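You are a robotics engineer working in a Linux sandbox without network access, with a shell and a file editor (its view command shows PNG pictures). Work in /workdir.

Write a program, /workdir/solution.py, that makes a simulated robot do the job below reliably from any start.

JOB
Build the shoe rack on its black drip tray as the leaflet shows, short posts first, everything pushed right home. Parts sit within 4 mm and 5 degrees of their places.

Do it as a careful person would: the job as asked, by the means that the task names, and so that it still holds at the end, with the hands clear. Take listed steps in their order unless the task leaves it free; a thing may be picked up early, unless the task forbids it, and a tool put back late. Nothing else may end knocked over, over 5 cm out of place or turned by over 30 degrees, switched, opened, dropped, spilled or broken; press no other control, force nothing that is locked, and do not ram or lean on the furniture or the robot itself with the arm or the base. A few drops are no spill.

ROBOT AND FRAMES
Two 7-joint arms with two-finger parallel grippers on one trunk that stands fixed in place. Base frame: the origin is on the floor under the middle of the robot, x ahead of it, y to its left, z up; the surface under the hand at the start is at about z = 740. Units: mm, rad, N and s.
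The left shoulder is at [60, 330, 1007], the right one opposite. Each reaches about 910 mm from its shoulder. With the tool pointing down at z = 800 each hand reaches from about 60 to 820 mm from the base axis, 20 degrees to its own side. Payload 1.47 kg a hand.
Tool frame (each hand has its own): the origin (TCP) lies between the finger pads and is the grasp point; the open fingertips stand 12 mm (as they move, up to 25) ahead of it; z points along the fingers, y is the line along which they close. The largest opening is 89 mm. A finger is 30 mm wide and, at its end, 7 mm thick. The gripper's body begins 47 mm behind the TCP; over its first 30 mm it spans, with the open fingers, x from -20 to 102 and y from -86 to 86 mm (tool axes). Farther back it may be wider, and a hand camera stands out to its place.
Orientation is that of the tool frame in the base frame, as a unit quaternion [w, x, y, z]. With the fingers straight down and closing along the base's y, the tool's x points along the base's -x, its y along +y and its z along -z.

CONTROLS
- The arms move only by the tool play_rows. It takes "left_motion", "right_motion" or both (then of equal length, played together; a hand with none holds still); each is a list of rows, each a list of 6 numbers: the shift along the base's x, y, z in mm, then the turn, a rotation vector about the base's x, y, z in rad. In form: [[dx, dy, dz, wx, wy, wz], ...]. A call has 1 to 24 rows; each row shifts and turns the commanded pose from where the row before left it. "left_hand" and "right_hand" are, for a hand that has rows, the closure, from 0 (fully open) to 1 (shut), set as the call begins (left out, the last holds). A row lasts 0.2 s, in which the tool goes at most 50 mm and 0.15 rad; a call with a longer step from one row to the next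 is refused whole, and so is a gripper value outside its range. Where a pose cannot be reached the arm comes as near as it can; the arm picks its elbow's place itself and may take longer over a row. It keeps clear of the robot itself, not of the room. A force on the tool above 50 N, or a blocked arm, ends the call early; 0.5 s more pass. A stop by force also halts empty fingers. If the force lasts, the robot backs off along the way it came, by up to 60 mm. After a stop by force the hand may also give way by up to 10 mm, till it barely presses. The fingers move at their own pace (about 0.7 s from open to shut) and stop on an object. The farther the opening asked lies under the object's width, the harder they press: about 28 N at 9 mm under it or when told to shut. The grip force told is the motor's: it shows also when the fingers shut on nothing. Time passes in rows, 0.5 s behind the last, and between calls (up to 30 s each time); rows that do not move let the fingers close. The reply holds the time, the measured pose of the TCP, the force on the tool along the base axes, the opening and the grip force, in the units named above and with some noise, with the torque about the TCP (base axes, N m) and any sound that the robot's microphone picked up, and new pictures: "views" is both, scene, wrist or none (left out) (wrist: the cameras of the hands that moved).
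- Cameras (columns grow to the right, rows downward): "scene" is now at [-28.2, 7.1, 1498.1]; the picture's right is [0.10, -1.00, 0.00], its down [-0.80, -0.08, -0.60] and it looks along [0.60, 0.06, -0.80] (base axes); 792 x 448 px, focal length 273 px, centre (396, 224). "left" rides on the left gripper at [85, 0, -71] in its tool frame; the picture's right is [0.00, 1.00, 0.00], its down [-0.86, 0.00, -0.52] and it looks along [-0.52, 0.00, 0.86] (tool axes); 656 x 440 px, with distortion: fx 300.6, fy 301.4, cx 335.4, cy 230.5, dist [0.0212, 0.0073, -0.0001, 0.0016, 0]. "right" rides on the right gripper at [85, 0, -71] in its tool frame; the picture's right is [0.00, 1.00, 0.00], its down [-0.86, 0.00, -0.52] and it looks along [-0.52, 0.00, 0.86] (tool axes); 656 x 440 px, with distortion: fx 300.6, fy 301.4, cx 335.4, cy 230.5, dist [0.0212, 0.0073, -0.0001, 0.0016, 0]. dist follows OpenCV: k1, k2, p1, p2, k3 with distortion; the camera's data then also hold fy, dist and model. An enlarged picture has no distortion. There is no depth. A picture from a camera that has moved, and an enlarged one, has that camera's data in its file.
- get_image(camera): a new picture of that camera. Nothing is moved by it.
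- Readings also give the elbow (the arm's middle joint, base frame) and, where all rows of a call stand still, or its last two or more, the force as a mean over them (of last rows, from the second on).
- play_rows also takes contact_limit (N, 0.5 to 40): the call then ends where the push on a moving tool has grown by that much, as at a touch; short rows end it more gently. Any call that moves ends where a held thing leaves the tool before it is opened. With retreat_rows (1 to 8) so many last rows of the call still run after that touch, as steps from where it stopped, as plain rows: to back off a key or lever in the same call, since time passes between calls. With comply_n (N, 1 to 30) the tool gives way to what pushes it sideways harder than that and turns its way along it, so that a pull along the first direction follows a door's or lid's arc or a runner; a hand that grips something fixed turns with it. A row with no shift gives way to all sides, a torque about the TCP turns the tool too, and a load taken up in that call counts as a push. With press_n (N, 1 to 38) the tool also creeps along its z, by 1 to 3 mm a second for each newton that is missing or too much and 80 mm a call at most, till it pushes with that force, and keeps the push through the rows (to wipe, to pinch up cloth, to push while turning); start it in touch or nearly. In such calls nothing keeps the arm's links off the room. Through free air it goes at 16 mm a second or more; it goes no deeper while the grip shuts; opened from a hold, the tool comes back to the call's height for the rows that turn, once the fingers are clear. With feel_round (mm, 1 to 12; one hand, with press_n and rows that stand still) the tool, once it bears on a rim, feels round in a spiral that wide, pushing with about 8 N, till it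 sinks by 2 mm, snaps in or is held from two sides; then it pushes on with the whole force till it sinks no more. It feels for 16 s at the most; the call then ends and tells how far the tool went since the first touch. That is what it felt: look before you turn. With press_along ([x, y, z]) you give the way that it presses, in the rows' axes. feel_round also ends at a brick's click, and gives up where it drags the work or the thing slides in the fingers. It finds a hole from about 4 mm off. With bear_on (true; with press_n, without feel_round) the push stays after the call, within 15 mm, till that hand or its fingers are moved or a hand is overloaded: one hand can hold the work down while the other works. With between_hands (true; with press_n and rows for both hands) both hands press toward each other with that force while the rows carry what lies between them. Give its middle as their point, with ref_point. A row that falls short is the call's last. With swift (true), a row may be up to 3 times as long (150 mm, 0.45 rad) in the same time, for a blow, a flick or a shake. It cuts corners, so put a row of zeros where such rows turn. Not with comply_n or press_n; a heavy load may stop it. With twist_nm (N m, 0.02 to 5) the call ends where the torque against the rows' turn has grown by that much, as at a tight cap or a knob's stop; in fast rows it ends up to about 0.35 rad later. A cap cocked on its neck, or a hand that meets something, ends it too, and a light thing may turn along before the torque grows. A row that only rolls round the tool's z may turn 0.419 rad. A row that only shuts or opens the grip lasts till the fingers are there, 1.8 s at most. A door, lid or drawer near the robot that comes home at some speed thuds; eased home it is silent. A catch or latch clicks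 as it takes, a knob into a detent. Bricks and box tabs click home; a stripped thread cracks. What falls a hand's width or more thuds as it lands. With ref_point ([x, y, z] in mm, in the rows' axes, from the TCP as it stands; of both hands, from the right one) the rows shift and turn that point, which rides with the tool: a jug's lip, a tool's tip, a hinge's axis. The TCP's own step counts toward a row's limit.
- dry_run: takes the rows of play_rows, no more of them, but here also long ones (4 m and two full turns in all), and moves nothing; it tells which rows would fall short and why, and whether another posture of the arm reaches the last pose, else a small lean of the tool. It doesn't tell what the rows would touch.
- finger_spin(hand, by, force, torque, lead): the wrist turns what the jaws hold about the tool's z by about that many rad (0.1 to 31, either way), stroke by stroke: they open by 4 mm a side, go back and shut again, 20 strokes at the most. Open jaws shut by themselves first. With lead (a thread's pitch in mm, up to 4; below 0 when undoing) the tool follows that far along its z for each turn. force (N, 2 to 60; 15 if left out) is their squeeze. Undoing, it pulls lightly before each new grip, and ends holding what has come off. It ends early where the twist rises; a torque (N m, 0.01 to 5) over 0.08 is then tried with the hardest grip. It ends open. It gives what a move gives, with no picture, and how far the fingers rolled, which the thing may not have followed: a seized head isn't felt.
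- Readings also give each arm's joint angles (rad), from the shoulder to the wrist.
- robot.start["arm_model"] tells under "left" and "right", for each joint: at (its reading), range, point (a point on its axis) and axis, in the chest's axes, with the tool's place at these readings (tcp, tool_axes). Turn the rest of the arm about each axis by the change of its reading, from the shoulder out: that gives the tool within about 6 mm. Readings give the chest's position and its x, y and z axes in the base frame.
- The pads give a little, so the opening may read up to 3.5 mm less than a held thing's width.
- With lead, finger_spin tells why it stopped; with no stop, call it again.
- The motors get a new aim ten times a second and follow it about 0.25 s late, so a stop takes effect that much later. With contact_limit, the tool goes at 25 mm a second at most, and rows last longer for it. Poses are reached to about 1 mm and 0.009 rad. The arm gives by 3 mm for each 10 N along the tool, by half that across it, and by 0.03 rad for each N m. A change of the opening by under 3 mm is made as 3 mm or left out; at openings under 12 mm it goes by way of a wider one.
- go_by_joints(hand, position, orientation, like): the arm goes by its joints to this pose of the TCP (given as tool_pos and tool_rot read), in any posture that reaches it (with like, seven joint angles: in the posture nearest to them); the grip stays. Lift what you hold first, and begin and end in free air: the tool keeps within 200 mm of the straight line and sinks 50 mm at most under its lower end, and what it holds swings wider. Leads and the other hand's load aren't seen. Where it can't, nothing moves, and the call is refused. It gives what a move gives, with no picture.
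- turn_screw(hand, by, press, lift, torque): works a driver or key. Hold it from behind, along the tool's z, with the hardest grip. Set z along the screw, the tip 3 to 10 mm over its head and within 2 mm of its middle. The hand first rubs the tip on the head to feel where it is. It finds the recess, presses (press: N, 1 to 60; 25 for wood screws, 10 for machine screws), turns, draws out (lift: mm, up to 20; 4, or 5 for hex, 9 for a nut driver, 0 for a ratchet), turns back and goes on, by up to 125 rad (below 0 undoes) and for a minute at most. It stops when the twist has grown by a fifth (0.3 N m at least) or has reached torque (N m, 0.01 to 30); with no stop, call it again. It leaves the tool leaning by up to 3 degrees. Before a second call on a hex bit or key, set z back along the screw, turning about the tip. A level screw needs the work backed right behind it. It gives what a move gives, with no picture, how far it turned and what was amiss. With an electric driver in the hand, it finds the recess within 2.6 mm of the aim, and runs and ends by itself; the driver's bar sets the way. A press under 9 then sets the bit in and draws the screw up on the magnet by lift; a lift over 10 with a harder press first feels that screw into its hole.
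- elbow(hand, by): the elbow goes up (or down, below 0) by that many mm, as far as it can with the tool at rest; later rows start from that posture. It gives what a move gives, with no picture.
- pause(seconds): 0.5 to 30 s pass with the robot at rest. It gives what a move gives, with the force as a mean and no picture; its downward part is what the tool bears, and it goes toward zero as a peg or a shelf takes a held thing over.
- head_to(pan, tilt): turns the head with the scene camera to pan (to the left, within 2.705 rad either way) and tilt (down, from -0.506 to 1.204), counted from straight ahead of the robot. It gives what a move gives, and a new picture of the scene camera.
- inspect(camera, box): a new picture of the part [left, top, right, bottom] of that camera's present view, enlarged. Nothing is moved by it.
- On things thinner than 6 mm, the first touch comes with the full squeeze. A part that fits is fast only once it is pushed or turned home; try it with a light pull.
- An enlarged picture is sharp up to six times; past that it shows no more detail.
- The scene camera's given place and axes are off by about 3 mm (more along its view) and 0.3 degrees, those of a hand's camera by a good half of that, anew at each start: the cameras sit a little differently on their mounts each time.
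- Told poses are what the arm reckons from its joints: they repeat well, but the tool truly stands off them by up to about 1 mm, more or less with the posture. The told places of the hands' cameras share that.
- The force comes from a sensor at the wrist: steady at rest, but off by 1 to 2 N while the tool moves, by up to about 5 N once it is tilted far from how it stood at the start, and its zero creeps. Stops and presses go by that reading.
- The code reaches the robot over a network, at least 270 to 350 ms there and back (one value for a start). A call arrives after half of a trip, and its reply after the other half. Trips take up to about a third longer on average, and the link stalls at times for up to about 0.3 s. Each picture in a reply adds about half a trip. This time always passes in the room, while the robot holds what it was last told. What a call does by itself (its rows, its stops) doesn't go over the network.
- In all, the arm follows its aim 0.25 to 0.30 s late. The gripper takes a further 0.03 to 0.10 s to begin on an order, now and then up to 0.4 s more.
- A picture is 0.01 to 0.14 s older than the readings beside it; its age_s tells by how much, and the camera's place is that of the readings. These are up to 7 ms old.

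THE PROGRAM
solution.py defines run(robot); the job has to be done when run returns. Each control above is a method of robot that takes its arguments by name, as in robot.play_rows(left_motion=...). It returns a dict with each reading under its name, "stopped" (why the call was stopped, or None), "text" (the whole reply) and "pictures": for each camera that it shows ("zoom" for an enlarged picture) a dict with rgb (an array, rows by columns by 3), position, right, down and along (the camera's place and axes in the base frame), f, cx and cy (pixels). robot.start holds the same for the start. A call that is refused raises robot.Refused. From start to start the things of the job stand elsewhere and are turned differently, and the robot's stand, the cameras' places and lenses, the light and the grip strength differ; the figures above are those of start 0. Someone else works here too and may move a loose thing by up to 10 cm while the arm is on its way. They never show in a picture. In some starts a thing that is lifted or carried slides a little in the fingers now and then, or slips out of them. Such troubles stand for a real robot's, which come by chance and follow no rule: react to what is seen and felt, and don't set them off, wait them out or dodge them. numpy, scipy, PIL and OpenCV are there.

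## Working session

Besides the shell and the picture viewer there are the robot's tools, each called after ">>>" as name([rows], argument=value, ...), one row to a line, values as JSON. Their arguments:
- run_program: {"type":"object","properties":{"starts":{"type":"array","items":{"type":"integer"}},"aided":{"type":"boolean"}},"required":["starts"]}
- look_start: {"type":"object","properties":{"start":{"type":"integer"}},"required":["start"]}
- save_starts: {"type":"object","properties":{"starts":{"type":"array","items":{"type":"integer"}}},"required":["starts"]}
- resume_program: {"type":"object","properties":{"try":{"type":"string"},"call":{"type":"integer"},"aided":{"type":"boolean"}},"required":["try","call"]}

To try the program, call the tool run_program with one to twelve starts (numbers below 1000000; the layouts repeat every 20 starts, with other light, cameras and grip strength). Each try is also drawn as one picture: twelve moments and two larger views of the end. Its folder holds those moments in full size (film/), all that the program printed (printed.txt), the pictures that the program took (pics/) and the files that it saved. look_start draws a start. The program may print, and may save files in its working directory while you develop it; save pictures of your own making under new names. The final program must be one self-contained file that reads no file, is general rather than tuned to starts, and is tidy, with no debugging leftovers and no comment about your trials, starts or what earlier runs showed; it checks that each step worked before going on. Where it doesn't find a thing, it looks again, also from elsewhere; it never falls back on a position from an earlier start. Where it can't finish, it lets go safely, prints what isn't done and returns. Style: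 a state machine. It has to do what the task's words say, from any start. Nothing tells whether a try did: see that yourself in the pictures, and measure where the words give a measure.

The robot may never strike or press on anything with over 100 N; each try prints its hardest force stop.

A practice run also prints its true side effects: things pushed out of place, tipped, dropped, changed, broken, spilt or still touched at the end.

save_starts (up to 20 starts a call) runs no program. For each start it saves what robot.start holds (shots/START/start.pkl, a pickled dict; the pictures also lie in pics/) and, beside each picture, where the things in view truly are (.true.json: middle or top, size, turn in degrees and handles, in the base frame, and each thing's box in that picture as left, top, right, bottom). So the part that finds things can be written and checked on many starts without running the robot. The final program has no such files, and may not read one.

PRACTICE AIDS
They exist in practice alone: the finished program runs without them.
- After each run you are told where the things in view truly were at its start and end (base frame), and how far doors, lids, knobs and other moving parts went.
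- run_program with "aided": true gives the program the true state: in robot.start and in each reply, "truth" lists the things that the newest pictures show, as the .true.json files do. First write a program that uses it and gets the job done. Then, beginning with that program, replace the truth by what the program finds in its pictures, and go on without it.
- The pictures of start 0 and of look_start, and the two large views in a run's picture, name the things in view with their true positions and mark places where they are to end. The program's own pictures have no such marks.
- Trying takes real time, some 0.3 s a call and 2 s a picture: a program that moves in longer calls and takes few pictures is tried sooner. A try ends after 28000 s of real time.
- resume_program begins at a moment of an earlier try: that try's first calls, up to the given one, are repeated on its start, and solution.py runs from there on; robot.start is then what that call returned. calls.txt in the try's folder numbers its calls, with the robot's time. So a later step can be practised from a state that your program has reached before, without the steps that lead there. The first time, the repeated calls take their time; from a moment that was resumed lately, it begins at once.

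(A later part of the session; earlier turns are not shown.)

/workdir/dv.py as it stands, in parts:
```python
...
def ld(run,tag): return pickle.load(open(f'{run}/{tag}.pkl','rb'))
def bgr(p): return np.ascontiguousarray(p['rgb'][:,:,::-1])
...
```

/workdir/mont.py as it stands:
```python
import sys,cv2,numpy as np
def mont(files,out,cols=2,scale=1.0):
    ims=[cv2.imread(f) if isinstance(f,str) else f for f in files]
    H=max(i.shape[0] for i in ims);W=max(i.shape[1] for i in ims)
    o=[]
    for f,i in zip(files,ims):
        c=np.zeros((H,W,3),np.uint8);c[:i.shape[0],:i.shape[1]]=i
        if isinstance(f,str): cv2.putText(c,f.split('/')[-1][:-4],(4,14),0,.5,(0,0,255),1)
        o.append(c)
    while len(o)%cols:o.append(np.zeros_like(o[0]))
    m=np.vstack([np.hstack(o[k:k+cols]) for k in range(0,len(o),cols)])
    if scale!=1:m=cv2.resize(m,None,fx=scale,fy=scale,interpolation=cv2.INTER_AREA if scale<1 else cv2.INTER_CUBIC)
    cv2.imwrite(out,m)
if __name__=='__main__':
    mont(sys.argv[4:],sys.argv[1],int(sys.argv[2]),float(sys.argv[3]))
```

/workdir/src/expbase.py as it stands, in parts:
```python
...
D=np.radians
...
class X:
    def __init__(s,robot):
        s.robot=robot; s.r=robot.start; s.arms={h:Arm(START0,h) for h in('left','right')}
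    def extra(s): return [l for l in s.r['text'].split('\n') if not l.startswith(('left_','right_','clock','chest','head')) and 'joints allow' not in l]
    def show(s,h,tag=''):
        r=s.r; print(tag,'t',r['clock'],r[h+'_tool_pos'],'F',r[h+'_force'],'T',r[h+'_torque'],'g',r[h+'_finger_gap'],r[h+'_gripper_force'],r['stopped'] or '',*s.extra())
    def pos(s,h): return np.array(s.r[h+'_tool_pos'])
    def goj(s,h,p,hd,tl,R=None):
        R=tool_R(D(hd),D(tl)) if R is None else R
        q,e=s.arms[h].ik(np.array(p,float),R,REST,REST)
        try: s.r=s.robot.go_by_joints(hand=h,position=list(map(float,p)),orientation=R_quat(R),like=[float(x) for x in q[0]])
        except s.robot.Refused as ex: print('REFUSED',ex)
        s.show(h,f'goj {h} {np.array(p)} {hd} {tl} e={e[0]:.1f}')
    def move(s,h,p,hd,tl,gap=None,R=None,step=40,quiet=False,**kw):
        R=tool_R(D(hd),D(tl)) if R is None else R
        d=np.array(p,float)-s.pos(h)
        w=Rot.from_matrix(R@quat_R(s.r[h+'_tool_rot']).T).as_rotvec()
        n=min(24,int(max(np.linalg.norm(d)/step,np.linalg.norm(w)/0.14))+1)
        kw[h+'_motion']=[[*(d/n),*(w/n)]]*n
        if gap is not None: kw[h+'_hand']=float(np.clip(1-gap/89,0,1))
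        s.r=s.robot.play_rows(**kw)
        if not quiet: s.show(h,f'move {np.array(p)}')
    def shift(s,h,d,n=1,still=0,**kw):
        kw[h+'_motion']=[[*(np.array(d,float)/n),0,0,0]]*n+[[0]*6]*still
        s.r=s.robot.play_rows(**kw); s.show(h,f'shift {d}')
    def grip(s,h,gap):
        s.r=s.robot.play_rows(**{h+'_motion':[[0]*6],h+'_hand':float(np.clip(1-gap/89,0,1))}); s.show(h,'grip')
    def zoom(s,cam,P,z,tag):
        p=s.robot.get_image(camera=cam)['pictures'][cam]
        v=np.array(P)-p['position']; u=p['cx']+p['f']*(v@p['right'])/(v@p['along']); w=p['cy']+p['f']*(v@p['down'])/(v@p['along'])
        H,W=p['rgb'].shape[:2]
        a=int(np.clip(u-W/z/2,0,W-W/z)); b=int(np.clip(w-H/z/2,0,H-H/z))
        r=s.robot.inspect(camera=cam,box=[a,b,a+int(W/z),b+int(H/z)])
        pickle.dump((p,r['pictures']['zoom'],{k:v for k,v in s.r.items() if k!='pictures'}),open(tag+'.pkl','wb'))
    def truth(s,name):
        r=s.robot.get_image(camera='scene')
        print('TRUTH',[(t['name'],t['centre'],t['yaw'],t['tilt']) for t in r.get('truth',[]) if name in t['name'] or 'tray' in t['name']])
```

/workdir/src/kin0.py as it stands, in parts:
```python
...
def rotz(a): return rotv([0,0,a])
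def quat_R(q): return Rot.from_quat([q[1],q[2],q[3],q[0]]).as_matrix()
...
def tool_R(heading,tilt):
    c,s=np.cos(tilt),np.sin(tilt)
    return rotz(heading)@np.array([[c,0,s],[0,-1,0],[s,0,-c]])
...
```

```bash
cd /workdir; sed -i "s/'chest','head'))/'chest','head','stops so far'))/" src/expbase.py; sed 's/stops so far.*//; s/shift \[0, 0, -2\] //; s/, / /g' runs/004_start0/printed.txt | cut -c1-230 | awk 'NR<=38 || /goj|TRUTH|move|REF|grip/ || NR%3==0' | cut -c1-210 | head -135;  python3 -c "
from dv import *
R='runs/004_start0'
mont([bgr(ld(R,t)[k]) for t,k in [('pre0',1),('pre3',0),('held0',0),('held0',1),('over0',1),('held3',0)]],'tmp/a.png',3,0.8)"
```

```text
goj right [ 450 -400 1050] 0 30 e=0.0 t 4.3 [449.8 -400.1 1050.3] F [-0.3 0.2 -0.5] T [-0.07 -0.06 -0.03] g 88.8 0.1 
goj left [ 420  100 1000] 0 30 e=0.0 t 10.0 [419.7 99.8 1000.1] F [0.0 -0.4 -0.3] T [0.05 -0.02 0.03] g 88.8 0.0 
goj left [364.3   46.3  933.93] 0 30 e=0.0 t 11.4 [363.3 46.1 933.3] F [-0.3 -0.4 -0.2] T [0.05 -0.05 0.03] g 88.8 0.1 
move [364.3   46.3  843.93] t 13.0 [364.8 46.8 844.2] F [-0.2 -0.2 -0.4] T [0.04 -0.05 0.03] g 28.0 0.0 
move [364.3   46.3  803.93] t 16.8 [364.5 46.0 804.1] F [-0.4 -0.3 -0.3] T [0.04 -0.08 0.03] g 28.0 0.0 
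grip t 18.4 [364.5 45.9 804.3] F [-0.5 -0.4 -0.2] T [0.03 -0.08 0.02] g 16.0 28.0 
move [364.3   46.3  853.93] t 20.1 [364.7 46.9 853.9] F [-0.7 -0.4 -0.6] T [0.04 -0.13 0.05] g 16.0 27.5 
move [364.3   46.3  943.93] t 21.6 [364.5 46.0 944.1] F [-0.8 -0.3 -0.5] T [0.03 -0.12 0.02] g 16.0 28.1 
goj left [667.4  -67.9  951.93] 0 30 e=77.2 t 24.3 [667.1 -68.2 951.4] F [-0.3 -0.1 -0.6] T [0.0 -0.05 0.01] g 16.0 28.2 
move [642.4  -67.9  841.93] t 25.9 [641.7 -67.4 842.5] F [-0.1 -0.1 -0.8] T [0.02 -0.05 0.0] g 16.0 27.7 
move [667.4  -67.9  835.93] t 28.2 [668.3 -67.8 836.2] F [-0.6 -0.2 -0.6] T [0.03 -0.12 0.02] g 16.0 27.8 
move [667.4  -67.9  835.93] t 29.3 [667.2 -68.5 835.1] F [-0.6 0.0 -0.7] T [0.0 -0.11 0.0] g 16.0 27.6 
t 32.0 [667.3 -68.4 833.4] F [-0.4 0.0 -0.7] T [0.0 -0.1 0.01] g 16.0 28.1 
t 33.5 [667.4 -68.3 831.1] F [-0.4 0.2 -0.6] T [-0.03 -0.08 -0.01] g 16.0 27.8 
t 35.1 [667.5 -68.6 829.6] F [0.0 -0.4 -0.4] T [-0.02 -0.15 0.0] g 16.0 28.0 
t 36.6 [667.4 -68.5 829.3] F [0.6 -1.5 2.1] T [-0.03 -0.15 0.02] g 16.0 27.9 
t 38.1 [667.7 -68.4 826.3] F [1.2 -2.1 1.7] T [-0.16 -0.12 -0.02] g 16.0 27.6 
t 39.6 [667.9 -68.3 824.3] F [0.8 -2.6 1.8] T [-0.12 -0.18 0.0] g 16.0 28.1 
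t 41.2 [667.8 -68.5 822.0] F [1.1 -2.3 1.7] T [-0.16 -0.14 -0.02] g 16.0 28.1 
t 42.7 [667.8 -68.5 820.5] F [1.1 -2.9 1.5] T [-0.09 -0.16 0.02] g 16.0 28.0 
t 44.2 [667.7 -68.6 818.2] F [1.1 -2.7 1.5] T [-0.09 -0.17 0.01] g 16.0 27.6 
t 45.7 [667.9 -68.5 816.4] F [1.4 -2.7 2.0] T [-0.1 -0.1 0.0] g 16.0 27.8 
t 47.2 [667.8 -68.4 814.3] F [1.3 -3.3 1.6] T [-0.04 -0.15 0.03] g 16.0 27.7 
t 48.8 [668.0 -68.4 812.2] F [1.2 -3.2 1.9] T [-0.06 -0.15 0.02] g 16.0 28.1 
t 50.3 [667.8 -68.5 810.3] F [1.0 -3.3 2.0] T [-0.04 -0.18 0.04] g 16.0 27.6 
t 51.8 [668.0 -68.5 809.6] F [0.7 -2.6 3.5] T [-0.06 -0.14 0.01] g 16.0 27.8 
t 53.3 [668.1 -68.6 809.6] F [-1.1 0.0 6.4] T [-0.01 -0.09 0.01] g 16.0 28.2 
t 54.9 [668.1 -68.5 809.6] F [-1.1 -0.7 8.7] T [0.02 -0.06 0.03] g 16.0 27.6 
t 56.4 [668.1 -68.5 809.6] F [-1.6 0.1 11.1] T [0.01 -0.05 0.0] g 16.0 27.9 
t 57.9 [668.2 -68.5 809.6] F [-2.4 0.9 13.9] T [0.08 0.0 0.03] g 16.0 27.9 
t 59.4 [668.2 -68.6 809.5] F [-3.6 1.8 16.3] T [0.11 -0.03 0.03] g 16.0 28.1 
t 61.0 [668.2 -68.7 809.5] F [-2.5 2.2 18.5] T [0.07 -0.06 0.01] g 16.0 28.2 
t 62.5 [668.2 -68.7 809.4] F [-3.2 2.7 20.9] T [0.14 -0.1 0.04] g 16.0 28.0 
t 64.0 [668.2 -69.0 808.3] F [-3.8 3.2 21.5] T [0.18 -0.17 0.06] g 16.0 27.8 
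TRUTH [('rack drip tray' [579.0 96.0 754.0] -92.0 0) ('short post' [371.0 180.0 775.0] -91.0 0) ('short post' [370.0 135.0 775.0] -91.0 0) ('short post' [369.0 91.0 775.0] -91.0 0) ('short post' [672.0 -68.0 77
shift [0 0 4] t 66.1 [668.2 -69.0 808.2] F [-2.2 1.8 16.8] T [0.09 -0.21 0.04] g 16.0 28.1 
grip t 68.2 [668.0 -68.9 808.0] F [-0.4 -0.4 -0.6] T [0.06 -0.1 0.03] g 27.6 0.1 
shift [0 0 100] t 70.0 [667.1 -68.1 895.1] F [-0.6 -0.4 -0.9] T [0.06 -0.13 0.03] g 27.6 0.0 
TRUTH [('rack drip tray' [579.0 95.0 754.0] -92.0 0) ('short post' [371.0 180.0 775.0] -91.0 0) ('short post' [370.0 135.0 775.0] -91.0 0) ('short post' [369.0 91.0 775.0] -91.0 0) ('short post' [672.0 -68.0 77
goj left [365.2   90.8  933.93] 0 30 e=0.0 t 73.1 [364.5 90.9 934.1] F [-0.5 -0.3 -1.0] T [0.03 -0.13 0.02] g 27.6 0.0 
move [365.2   90.8  843.93] t 74.7 [366.2 91.8 843.3] F [-0.3 -0.3 -0.6] T [0.03 -0.07 0.03] g 27.6 0.0 
move [365.2   90.8  803.93] t 77.2 [364.8 90.1 804.9] F [-0.3 -0.2 -0.6] T [0.02 -0.09 0.02] g 27.6 0.1 
grip t 78.7 [364.6 90.1 805.0] F [-0.4 -0.3 -0.5] T [0.04 -0.09 0.02] g 16.0 28.3 
move [365.2   90.8  853.93] t 80.4 [365.6 90.4 853.1] F [-0.4 -0.3 -0.8] T [0.03 -0.11 0.01] g 16.0 27.6 
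move [365.2   90.8  943.93] t 82.0 [364.4 91.1 944.3] F [-0.3 -0.2 -0.8] T [0.03 -0.09 0.02] g 16.0 28.0 
goj left [681.   252.2  951.93] 0 30 e=0.0 t 84.0 [681.5 252.0 952.5] F [-0.6 -0.6 -0.6] T [0.08 -0.11 0.05] g 16.0 27.4 
move [656.   252.2  841.93] t 85.7 [655.3 252.3 840.6] F [-0.1 -0.5 -1.0] T [0.06 -0.07 0.04] g 16.0 27.5 
move [681.   252.2  835.93] t 88.0 [680.9 251.9 836.2] F [-0.3 -0.4 -0.9] T [0.04 -0.1 0.04] g 16.0 27.8 
move [681.   252.2  835.93] t 89.1 [681.9 252.4 836.0] F [-0.1 -0.3 -1.1] T [0.04 -0.09 0.02] g 16.0 27.6 
t 92.1 [681.5 252.5 832.3] F [-0.8 -0.2 -0.4] T [0.0 -0.11 0.0] g 16.0 28.3 
t 96.8 [681.0 251.9 831.1] F [-3.0 -0.3 6.7] T [0.07 -0.04 0.03] g 16.0 28.0 
t 101.3 [680.7 250.8 829.7] F [-5.7 0.1 14.1] T [0.13 0.08 0.05] g 16.0 27.9 
t 105.9 [680.5 252.1 815.4] F [-3.4 -2.2 0.5] T [-0.05 0.03 0.02] g 16.0 28.1 
t 110.5 [681.0 252.1 812.9] F [-4.0 -1.2 4.8] T [0.03 -0.05 0.04] g 16.0 28.5 
t 115.2 [680.9 251.3 810.7] F [-7.1 0.2 11.8] T [0.1 -0.02 0.05] g 16.0 27.9 
t 119.8 [681.5 251.3 809.2] F [-10.0 1.8 18.7] T [0.14 0.02 0.05] g 16.0 28.1 
TRUTH [('rack drip tray' [581.0 96.0 754.0] -92.0 0) ('short post' [371.0 180.0 775.0] -91.0 0) ('short post' [370.0 135.0 775.0] -91.0 0) ('short post' [686.0 252.0 779.0] -95.0 2) ('short post' [673.0 -67.0 7
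grip t 126.7 [682.7 251.6 807.4] F [-0.4 -0.5 -0.9] T [0.06 -0.12 0.03] g 27.6 0.0 
shift [0 0 100] t 128.6 [680.9 252.7 896.2] F [-0.4 -0.5 -0.6] T [0.06 -0.09 0.04] g 27.6 0.1 
TRUTH [('rack drip tray' [581.0 96.0 754.0] -92.0 0) ('short post' [371.0 180.0 775.0] -91.0 0) ('short post' [370.0 135.0 775.0] -91.0 0) ('short post' [685.0 252.0 779.0] -95.0 0) ('short post' [673.0 -67.0 7
goj left [366.1  135.3  933.93] 0 30 e=0.0 t 131.4 [365.6 135.4 933.9] F [-0.3 -0.3 -0.9] T [0.04 -0.11 0.03] g 27.6 0.1 
move [366.1  135.3  843.93] t 133.0 [366.3 135.3 843.6] F [-0.4 -0.4 -1.0] T [0.04 -0.12 0.03] g 27.6 0.1 
move [366.1  135.3  803.93] t 135.5 [366.2 135.3 804.9] F [-0.3 -0.3 -0.6] T [0.05 -0.08 0.02] g 27.6 0.0 
grip t 136.8 [366.1 135.3 804.9] F [-0.3 -0.4 -0.5] T [0.06 -0.06 0.03] g 16.0 27.9 
move [366.1  135.3  853.93] t 138.5 [366.1 135.4 853.2] F [-0.3 -0.5 -1.0] T [0.06 -0.09 0.03] g 16.0 27.6 
move [366.1  135.3  943.93] t 140.1 [365.7 135.9 944.3] F [-0.3 -0.5 -1.3] T [0.06 -0.12 0.03] g 16.0 27.9 
goj left [471.6  -57.4  951.93] 0 30 e=0.0 t 142.5 [471.5 -58.0 951.9] F [-0.5 -0.3 -1.0] T [0.03 -0.12 0.02] g 16.0 27.8 
move [446.6  -57.4  841.93] t 144.0 [446.6 -56.6 841.7] F [-0.2 -0.4 -0.9] T [0.05 -0.08 0.02] g 16.0 27.7 
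move [471.6  -57.4  835.93] t 146.3 [471.6 -58.8 835.5] F [-0.6 -0.7 -0.7] T [0.06 -0.11 0.04] g 16.0 28.0 
move [471.6  -57.4  835.93] t 147.4 [471.3 -56.7 836.2] F [-0.1 -0.4 -1.1] T [0.06 -0.08 0.03] g 16.0 27.8 
t 148.9 [471.3 -56.5 835.1] F [-0.5 -0.3 -1.2] T [0.03 -0.13 0.01] g 16.0 28.0 
t 153.5 [472.0 -57.5 829.8] F [0.3 -1.3 2.7] T [-0.02 -0.12 0.02] g 16.0 28.0 
t 158.1 [471.7 -58.2 823.0] F [0.3 -2.7 0.2] T [-0.12 -0.17 0.0] g 16.0 28.0 
t 162.8 [471.9 -58.0 818.9] F [0.3 -3.3 1.6] T [-0.11 -0.18 0.01] g 16.0 28.4 
t 167.3 [471.8 -58.1 811.9] F [0.4 -3.5 1.7] T [-0.07 -0.15 0.03] g 16.0 27.7 
t 171.9 [471.6 -57.8 808.4] F [-1.0 -1.2 6.0] T [-0.05 -0.11 -0.02] g 16.0 27.6 
t 176.5 [472.3 -58.4 808.1] F [-4.5 2.3 17.5] T [0.15 0.0 0.02] g 16.0 28.0 
t 181.1 [473.1 -58.7 803.1] F [-2.3 0.4 17.9] T [0.16 -0.14 0.03] g 16.0 27.8 
TRUTH [('rack drip tray' [581.0 97.0 754.0] -92.0 0) ('short post' [371.0 180.0 775.0] -91.0 0) ('short post' [476.0 -59.0 779.0] -91.0 0) ('short post' [685.0 253.0 779.0] -95.0 0) ('short post' [672.0 -67.0 7
grip t 185.4 [472.8 -58.2 802.9] F [-0.6 -0.1 -1.0] T [0.02 -0.14 0.01] g 27.6 0.1 
TRUTH [('rack drip tray' [581.0 97.0 754.0] -92.0 0) ('short post' [371.0 180.0 775.0] -91.0 0) ('short post' [476.0 -58.0 779.0] -91.0 0) ('short post' [685.0 253.0 779.0] -95.0 0) ('short post' [672.0 -67.0 7
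goj left [370.84 175.21 933.55] 88 35 e=0.0 t 190.4 [370.7 175.0 933.6] F [-0.5 0.0 -0.1] T [0.03 -0.07 -0.05] g 27.6 0.1 
move [370.84 175.21 843.55] t 191.9 [371.1 175.5 844.1] F [-0.2 -0.7 0.1] T [0.07 -0.03 -0.01] g 27.6 0.0 
move [370.84 175.21 803.55] t 195.5 [370.6 175.1 803.1] F [-0.2 -0.3 0.1] T [0.04 -0.03 -0.02] g 27.6 0.1 
grip t 197.1 [370.5 175.0 803.2] F [-0.3 -0.2 0.1] T [0.01 -0.02 -0.01] g 16.0 27.5 
move [370.84 175.21 853.55] t 198.8 [370.9 175.3 853.5] F [-0.3 -0.7 -0.3] T [0.08 -0.04 -0.03] g 16.0 28.0 
move [370.84 175.21 943.55] t 200.4 [370.8 175.5 943.4] F [0.1 -0.6 -0.9] T [0.14 0.0 0.01] g 16.0 27.9 
goj left [482.91 258.5  951.55] 0 35 e=0.0 t 203.1 [482.8 258.9 951.2] F [-0.7 -0.3 -1.1] T [0.05 -0.17 0.02] g 15.6 27.7 
move [457.91 258.5  841.55] t 204.7 [459.0 255.8 850.1] F [-1.5 0.1 23.9] T [0.33 2.07 0.1] g 15.6 27.7 
move [482.91 258.5  835.55] t 207.1 [503.6 254.9 855.0] F [9.9 -0.9 47.5] T [0.6 4.75 0.1] g 15.6 28.0 
move [482.91 258.5  835.55] t 208.2 [503.2 255.2 853.4] F [0.1 -0.5 -0.9] T [0.05 -0.09 0.04] g 15.6 28.2 stopped in row 1 (left hand): the force on the tool passed its limit at 65 N (the readings are from afte
t 212.8 [503.8 255.0 848.9] F [-0.2 -0.4 -1.3] T [0.05 -0.13 0.04] g 15.6 28.0  
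t 217.4 [503.9 254.9 842.7] F [-0.6 -0.3 -1.3] T [0.04 -0.17 0.03] g 15.6 28.1  
t 222.1 [503.7 255.0 837.2] F [-0.3 -0.4 -1.2] T [0.05 -0.13 0.04] g 15.6 28.0  
t 226.7 [503.6 255.1 831.3] F [-0.4 -0.4 -1.3] T [0.05 -0.16 0.04] g 15.6 27.8  
t 231.2 [503.8 255.1 825.2] F [0.0 0.0 -1.3] T [0.01 -0.09 0.01] g 15.6 27.6  
t 235.8 [503.8 255.2 818.9] F [0.0 -0.3 -0.6] T [0.04 -0.04 0.03] g 15.6 27.8  
t 240.4 [503.7 255.1 812.9] F [-0.2 -0.1 -1.2] T [0.02 -0.12 0.02] g 15.6 27.7  
TRUTH [('rack drip tray' [581.0 97.0 754.0] -92.0 0) ('short post' [510.0 256.0 783.0] -174.0 4) ('short post' [476.0 -58.0 779.0] -91.0 0) ('short post' [685.0 253.0 779.0] -95.0 0) ('short post' [672.0 -67.0 
shift [0 0 4] t 244.1 [503.7 255.2 815.0] F [0.1 -0.5 -1.0] T [0.07 -0.06 0.05] g 15.6 27.5  
grip t 245.4 [503.7 255.2 815.0] F [0.2 -0.5 -1.0] T [0.06 -0.06 0.03] g 27.6 0.1  
TRUTH [('rack drip tray' [581.0 97.0 754.0] -92.0 0) ('short post' [512.0 257.0 779.0] -170.0 0) ('short post' [476.0 -58.0 779.0] -91.0 0) ('short post' [685.0 253.0 779.0] -95.0 0) ('short post' [672.0 -67.0 
```

View /workdir/tmp/a.png

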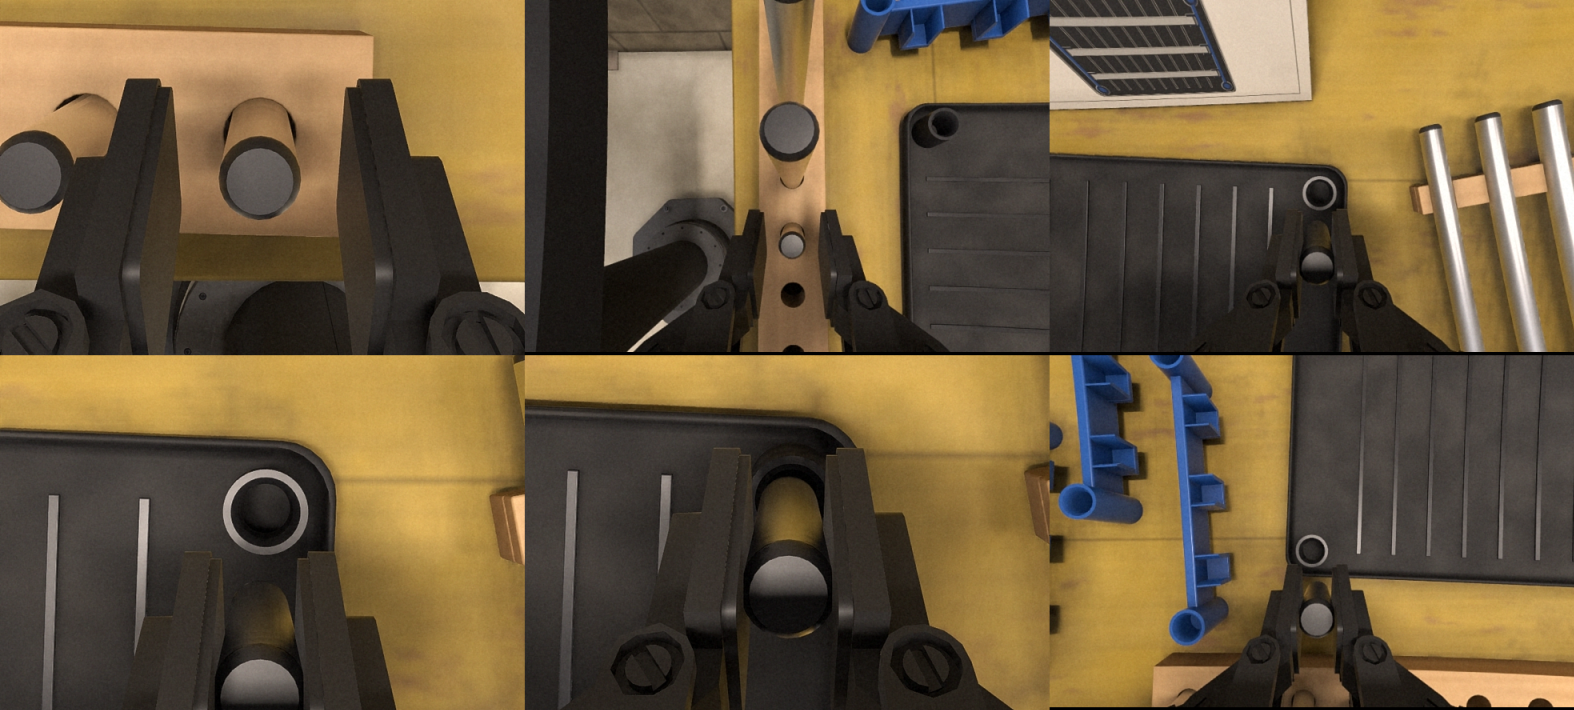

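```bash
cd /workdir; python3 - <<'E'
s=open('src/expbase.py').read()
s=s.replace("s.robot=robot;","s.cmd={h:(np.array(robot.start[h+'_tool_pos']),quat_R(robot.start[h+'_tool_rot'])) for h in ('left','right')}; s.robot=robot;")
s=s.replace("        s.show(h,f'goj","        s.cmd[h]=(np.array(p,float),R)\n        if not quiet: s.show(h,f'goj").replace("def goj(s,h,p,hd,tl,R=None)","def goj(s,h,p,hd,tl,R=None,quiet=True)")
s=s.replace("np.array(p,float)-s.pos(h)","np.array(p,float)-s.cmd[h][0]").replace("R@quat_R(s.r[h+'_tool_rot']).T","R@s.cmd[h][1].T")
s=s.replace("        if not quiet: s.show(h,f'move","        s.cmd[h]=(np.array(p,float),R); s.rebase(h,kw)\n        if not quiet or s.r['stopped'] or s.extra(): s.show(h,f'move").replace("step=40,quiet=False","step=40,quiet=True")
s=s.replace("s.r=s.robot.play_rows(**kw); s.show(h,f'shift {d}')","s.r=s.robot.play_rows(**kw); s.cmd[h]=(s.cmd[h][0]+d,s.cmd[h][1]); s.show(h,f'shift {d} c={s.cmd[h][0][2]:.1f}'); s.rebase(h,kw)")
s+='''    def rebase(s,h,kw):
        if s.r['stopped'] or 'press_n' in kw: s.cmd[h]=(s.pos(h),s.cmd[h][1])
'''
s=s.replace("""print(tag,'t',r['clock'],r[h+'_tool_pos'],'F',r[h+'_force'],'T',r[h+'_torque'],'g',r[h+'_finger_gap'],r[h+'_gripper_force'],r['stopped'] or '',*s.extra())""","""print(tag,'t',r['clock'],*r[h+'_tool_pos'],'F',*r[h+'_force'],'T',*r[h+'_torque'],'g',r[h+'_finger_gap'],*s.extra())""")
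s=s.replace("print('TRUTH',[(t['name'],t['centre'],t['yaw'],t['tilt']) for t in r.get('truth',[]) if name in t['name'] or 'tray' in t['name']])","print('TRUTH',*[' '.join(str(int(v)) for v in (*t['centre'],t['yaw'],t['tilt']))+';' for t in r.get('truth',[]) if name in t['name'] or 'tray' in t['name']])")
open('src/expbase.py','w').write(s)
E
cat > src/exp3.py <<'E'
def run(robot):
    x=X(robot); h='left'
    x.goj('right',[450,-400,1050],0,30)
    x.goj(h,[420,100,1000],0,30)
    posts=[(368.3,46.3),(369.2,90.8),(370.1,135.3),(371,179.8)]
    socks=np.array([(671.4,-67.9),(683,252.2),(475.6,-60.4),(487.5,258.5)])+[0.3,-1]
    for i,(j,hd,tl) in enumerate([(3,0,0),(1,0,30),(0,0,30),(2,88,35)]):
        ax=tool_R(D(hd),D(tl))[:,2]; P=np.array([*posts[i],797.])-8*ax
        x.goj(h,P+[0,0,130],hd,tl)
        x.move(h,P+[0,0,40],hd,tl,gap=28)
        x.move(h,P,hd,tl,step=15)
        x.grip(h,0)
        x.move(h,P+[0,0,170],hd,tl)
        ax=tool_R(0,D(tl))[:,2]; S=np.array([*socks[j],768+57.])-8*ax
        x.goj(h,S+[0,0,150],0,tl)
        x.move(h,S+[-25,0,10],0,tl,quiet=False)
        if i==0: x.zoom(h,S+[-25,0,-30],2.5,f'held{i}')
        x.move(h,S+[0,0,4],0,tl,quiet=False)
        x.shift(h,[0,0,-40],n=8,contact_limit=10)
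        x.grip(h,28)
        x.shift(h,[0,0,150],n=4)
    x.truth('short')
    # rail 1 onto the left posts
    c=np.array([535.4,355.0,762]); hd=4.1; tl=0
    side=rotz(D(hd))@[0,-9,0]
    P=c+side+[0,0,14]
    x.goj(h,P+[0,0,200],hd,tl)
    x.move(h,P+[0,0,50],hd,tl,gap=36)
    x.move(h,P,hd,tl,step=15,quiet=False)
    x.grip(h,0)
    x.zoom(h,P,1.5,'railgrip')
    x.move(h,P+[0,0,100],hd,tl,step=25,quiet=False)
    x.truth('rail')
    m=(socks[1]+socks[3])/2; hd=-2
    S=np.array([*m,814+22])+rotz(D(hd))@[0,-9,14]
    x.move(h,S+[0,0,25],hd,tl,quiet=False)
    x.zoom(h,S,1.5,'railover')
    x.move(h,S+[0,0,3],hd,tl,quiet=False)
    for k in range(16):
        x.shift(h,[0,0,-2.5],still=2)
        if x.r['stopped'] or abs(x.r[h+'_force'][2])>22: break
    x.truth('rail')
    x.grip(h,36)
    x.shift(h,[0,0,150],n=4)
    x.truth('rail')
    # rail 2 turned round onto the right posts
    hd=184.2
    c=np.array([623.6,431.6,762])
    P=c+rotz(D(hd))@[0,9,0]+[0,0,14]
    x.goj(h,P+[0,0,200],hd,tl)
    x.move(h,P+[0,0,50],hd,tl,gap=36)
    x.move(h,P,hd,tl,step=15,quiet=False)
    x.grip(h,0)
    x.move(h,P+[0,0,200],hd,tl,step=25,quiet=False)
    x.truth('rail')
    m=(socks[0]+socks[2])/2; hd=-2
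    S=np.array([*m,814+22])+rotz(D(hd))@[0,9,14]
    x.goj(h,S+[0,0,120],hd,tl,quiet=False)
    x.truth('rail')
    x.move(h,S+[0,0,3],hd,tl,quiet=False)
    x.shift(h,[0,0,-40],n=8,contact_limit=12)
    x.truth('rail')
    x.grip(h,36)
    x.shift(h,[0,0,150],n=4)
    x.truth('rail')
    x.goj(h,[450,450,1050],0,30)
    h='right'
    x.goj(h,[540,90,1050],0,30)
    x.zoom(h,[579,95,830],1.1,'rack1')
    for i,c in enumerate([(570,-181,760),(578.5,-223.5,760)]):
        hd=11.2; tl=30 if i==0 else 0
        P=np.array(c)-tool_R(D(hd),D(tl))[:,2]*10+[0,0,4]
        x.goj(h,P+[0,0,200],hd,tl)
        x.move(h,P+[0,0,40],hd,tl,gap=28)
        x.move(h,P,hd,tl,step=15,quiet=False)
        x.grip(h,0)
        x.move(h,P+[0,0,200],hd,tl,step=25,quiet=False)
        x.zoom(h,P+[0,0,200],1.2,f'tube{i}')
        x.truth('tube')
        hd=88
        S=np.array([*socks.mean(0),816+14+8])+rotz(D(-2))@[[0,-60][i],0,0]-tool_R(D(hd),D(tl))[:,2]*10+[0,0,4]
        x.goj(h,S+[0,0,120],hd,tl,quiet=False)
        x.move(h,S+[0,0,3],hd,tl,quiet=False)
        x.zoom(h,S,1.2,f'tubeover{i}')
        x.truth('tube')
        for k in range(16):
            x.shift(h,[0,0,-2.5],still=2)
            if x.r['stopped'] or abs(x.r[h+'_force'][2])>22: break
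        x.truth('tube')
        x.grip(h,28)
        x.shift(h,[0,0,150],n=4)
        x.truth('tube')
    x.goj(h,[540,90,1050],0,30)
    x.zoom(h,[579,95,830],1.1,'rack2')
    x.goj(h,[450,-400,1050],0,30)
    x.zoom('scene',[579,95,830],5,'rack3')
E
cat src/kin0.py src/start0.py src/expbase.py src/exp3.py > solution.py
```

```text
(no output)
```

>>> run_program(starts=[0], aided=true)

```text
start 0: the program ran to its end; ended at 271 s after 170 calls; force stops 0; side effects: none; picture: runs/005_start0/film.png
truly, at the start (base frame, mm): rack drip tray middle [579.0, 95.0, 754.0], turned -92.0 degrees; short post middle [371.0, 180.0, 775.0], turned -91.0 degrees; short post middle [370.0, 135.0, 775.0], turned -91.0 degrees; short post middle [369.0, 91.0, 775.0], turned -91.0 degrees; short post middle [368.0, 46.0, 775.0], turned -91.0 degrees; side rail middle [535.0, 351.0, 762.0], turned -86.0 degrees; side rail middle [624.0, 427.0, 762.0], turned -86.0 degrees; shelf tube middle [570.0, -181.0, 760.0], turned 11.0 degrees; shelf tube middle [579.0, -224.0, 760.0], turned 11.0 degrees; shelf tube middle [587.0, -266.0, 760.0], turned 11.0 degrees; long post middle [375.0, 358.0, 815.0], turned -91.0 degrees; long post middle [374.0, 313.0, 815.0], turned -91.0 degrees; long post middle [373.0, 269.0, 815.0], turned -91.0 degrees; long post middle [372.0, 224.0, 815.0], turned -91.0 degrees; side rail middle [494.0, 492.0, 762.0], turned -92.0 degrees; side rail middle [575.0, 609.0, 762.0], turned -128.0 degrees
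truly, at the end (base frame, mm): rack drip tray middle [580.0, 95.0, 754.0], turned -92.0 degrees; short post middle [476.0, -61.0, 779.0], turned -179.0 degrees; short post middle [672.0, -68.0, 779.0], turned -92.0 degrees; short post middle [487.0, 259.0, 779.0], turned -93.0 degrees; side rail middle [585.0, 250.0, 816.0], turned -92.0 degrees; side rail middle [574.0, -59.0, 816.0], turned 88.0 degrees; shelf tube middle [580.0, 96.0, 820.0], turned 88.0 degrees; shelf tube middle [578.0, -224.0, 760.0], turned 11.0 degrees; shelf tube middle [587.0, -265.0, 760.0], turned 11.0 degrees; long post middle [375.0, 358.0, 815.0], turned -91.0 degrees; long post middle [374.0, 313.0, 815.0], turned -91.0 degrees; long post middle [373.0, 269.0, 815.0], turned -91.0 degrees; long post middle [372.0, 224.0, 815.0], turned -91.0 degrees; side rail middle [494.0, 492.0, 762.0], turned -92.0 degrees; side rail middle [575.0, 609.0, 762.0], turned -128.0 degrees; shelf tube middle [595.0, -307.0, 760.0], turned 11.0 degrees
5 -223.5  974. ] t 229.2 578.2 -223.4 974.5 F 0.0 -0.2 -0.8 T 0.01 0.0 -0.01 g 15.6
TRUTH 580 95 754 -92 0; 580 96 820 88 11; 578 -223 960 11 10; 587 -265 760 11 10; 595 -307 760 11 10; 603 -349 760 11 10;
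REFUSED it found no way there; nothing moved
goj right [519.71  96.69 972.  ] 88 0 e=121.2 t 229.2 578.2 -223.4 974.5 F 0.0 -0.2 -0.8 T 0.01 0.0 -0.01 g 15.6
move [519.71  96.69 855.  ] t 232.9 578.7 -223.6 856.7 F -0.1 0.1 -0.6 T -0.02 -0.03 0.0 g 15.6
TRUTH 580 95 754 -92 0; 580 96 820 88 11; 579 -223 843 11 10; 587 -265 760 11 10; 595 -307 760 11 10; 603 -349 760 11 10;
shift [0, 0, -2.5] c=852.5 t 236.1 578.8 -223.6 854.3 F 0.0 0.0 -0.6 T 0.0 0.0 0.0 g 15.6
shift [0, 0, -2.5] c=850.0 t 237.6 578.5 -223.4 851.9 F -0.1 -0.3 -0.7 T 0.04 -0.03 0.01 g 15.6
shift [0, 0, -2.5] c=847.5 t 239.1 578.6 -223.6 849.4 F -0.1 -0.3 -0.7 T 0.03 -0.03 0.0 g 15.6
shift [0, 0, -2.5] c=845.0 t 240.6 578.8 -223.5 846.9 F -0.2 -0.1 -0.8 T 0.01 -0.03 0.0 g 15.6
shift [0, 0, -2.5] c=842.5 t 242.3 578.7 -223.3 844.5 F -0.1 -0.1 -0.8 T -0.01 -0.02 0.0 g 15.6
shift [0, 0, -2.5] c=840.0 t 243.9 578.6 -223.3 842.1 F 0.0 -0.2 -0.4 T 0.01 -0.01 0.0 g 15.6
shift [0, 0, -2.5] c=837.5 t 245.4 578.7 -223.7 839.5 F 0.0 -0.1 -0.5 T 0.02 0.0 -0.01 g 15.6
shift [0, 0, -2.5] c=835.0 t 246.9 578.6 -223.5 836.8 F -0.1 0.0 -0.7 T -0.02 -0.02 0.01 g 15.6
shift [0, 0, -2.5] c=832.5 t 248.4 578.4 -223.6 834.5 F 0.0 0.1 -0.4 T -0.02 0.0 0.0 g 15.6
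shift [0, 0, -2.5] c=830.0 t 250.0 578.7 -223.6 831.8 F 0.0 -0.1 -0.6 T 0.0 0.0 0.02 g 15.6
shift [0, 0, -2.5] c=827.5 t 251.5 578.3 -223.5 829.5 F -0.1 -0.2 -0.7 T 0.03 -0.02 0.0 g 15.6
shift [0, 0, -2.5] c=825.0 t 253.0 578.6 -223.6 827.0 F -0.1 -0.2 -0.6 T 0.03 -0.03 0.01 g 15.6
shift [0, 0, -2.5] c=822.5 t 254.6 578.6 -223.8 824.4 F -0.2 -0.1 -0.6 T 0.0 -0.02 0.01 g 15.6
shift [0, 0, -2.5] c=820.0 t 256.1 578.7 -223.9 822.1 F -0.1 -0.1 -0.5 T 0.01 -0.02 0.0 g 15.6
shift [0, 0, -2.5] c=817.5 t 257.6 578.5 -223.7 819.5 F -0.1 -0.1 -0.7 T 0.01 -0.02 0.0 g 15.6
shift [0, 0, -2.5] c=815.0 t 259.1 578.5 -223.7 816.9 F 0.0 -0.1 -0.5 T 0.01 0.0 -0.01 g 15.6
TRUTH 580 95 754 -92 0; 580 96 820 88 11; 578 -224 803 11 10; 587 -265 760 11 10; 595 -307 760 11 10; 603 -349 760 11 10;
grip t 261.1 578.6 -223.8 817.0 F 0.0 0.0 0.2 T 0.0 0.0 -0.01 g 27.6
shift [0, 0, 150] c=965.0 t 262.9 578.6 -223.1 967.5 F -0.2 0.0 0.0 T -0.01 -0.04 -0.01 g 27.6
TRUTH 580 95 754 -92 0; 580 96 820 88 11; 578 -224 760 11 11; 587 -265 760 11 10; 595 -307 760 11 10; 603 -349 760 11 10;
```

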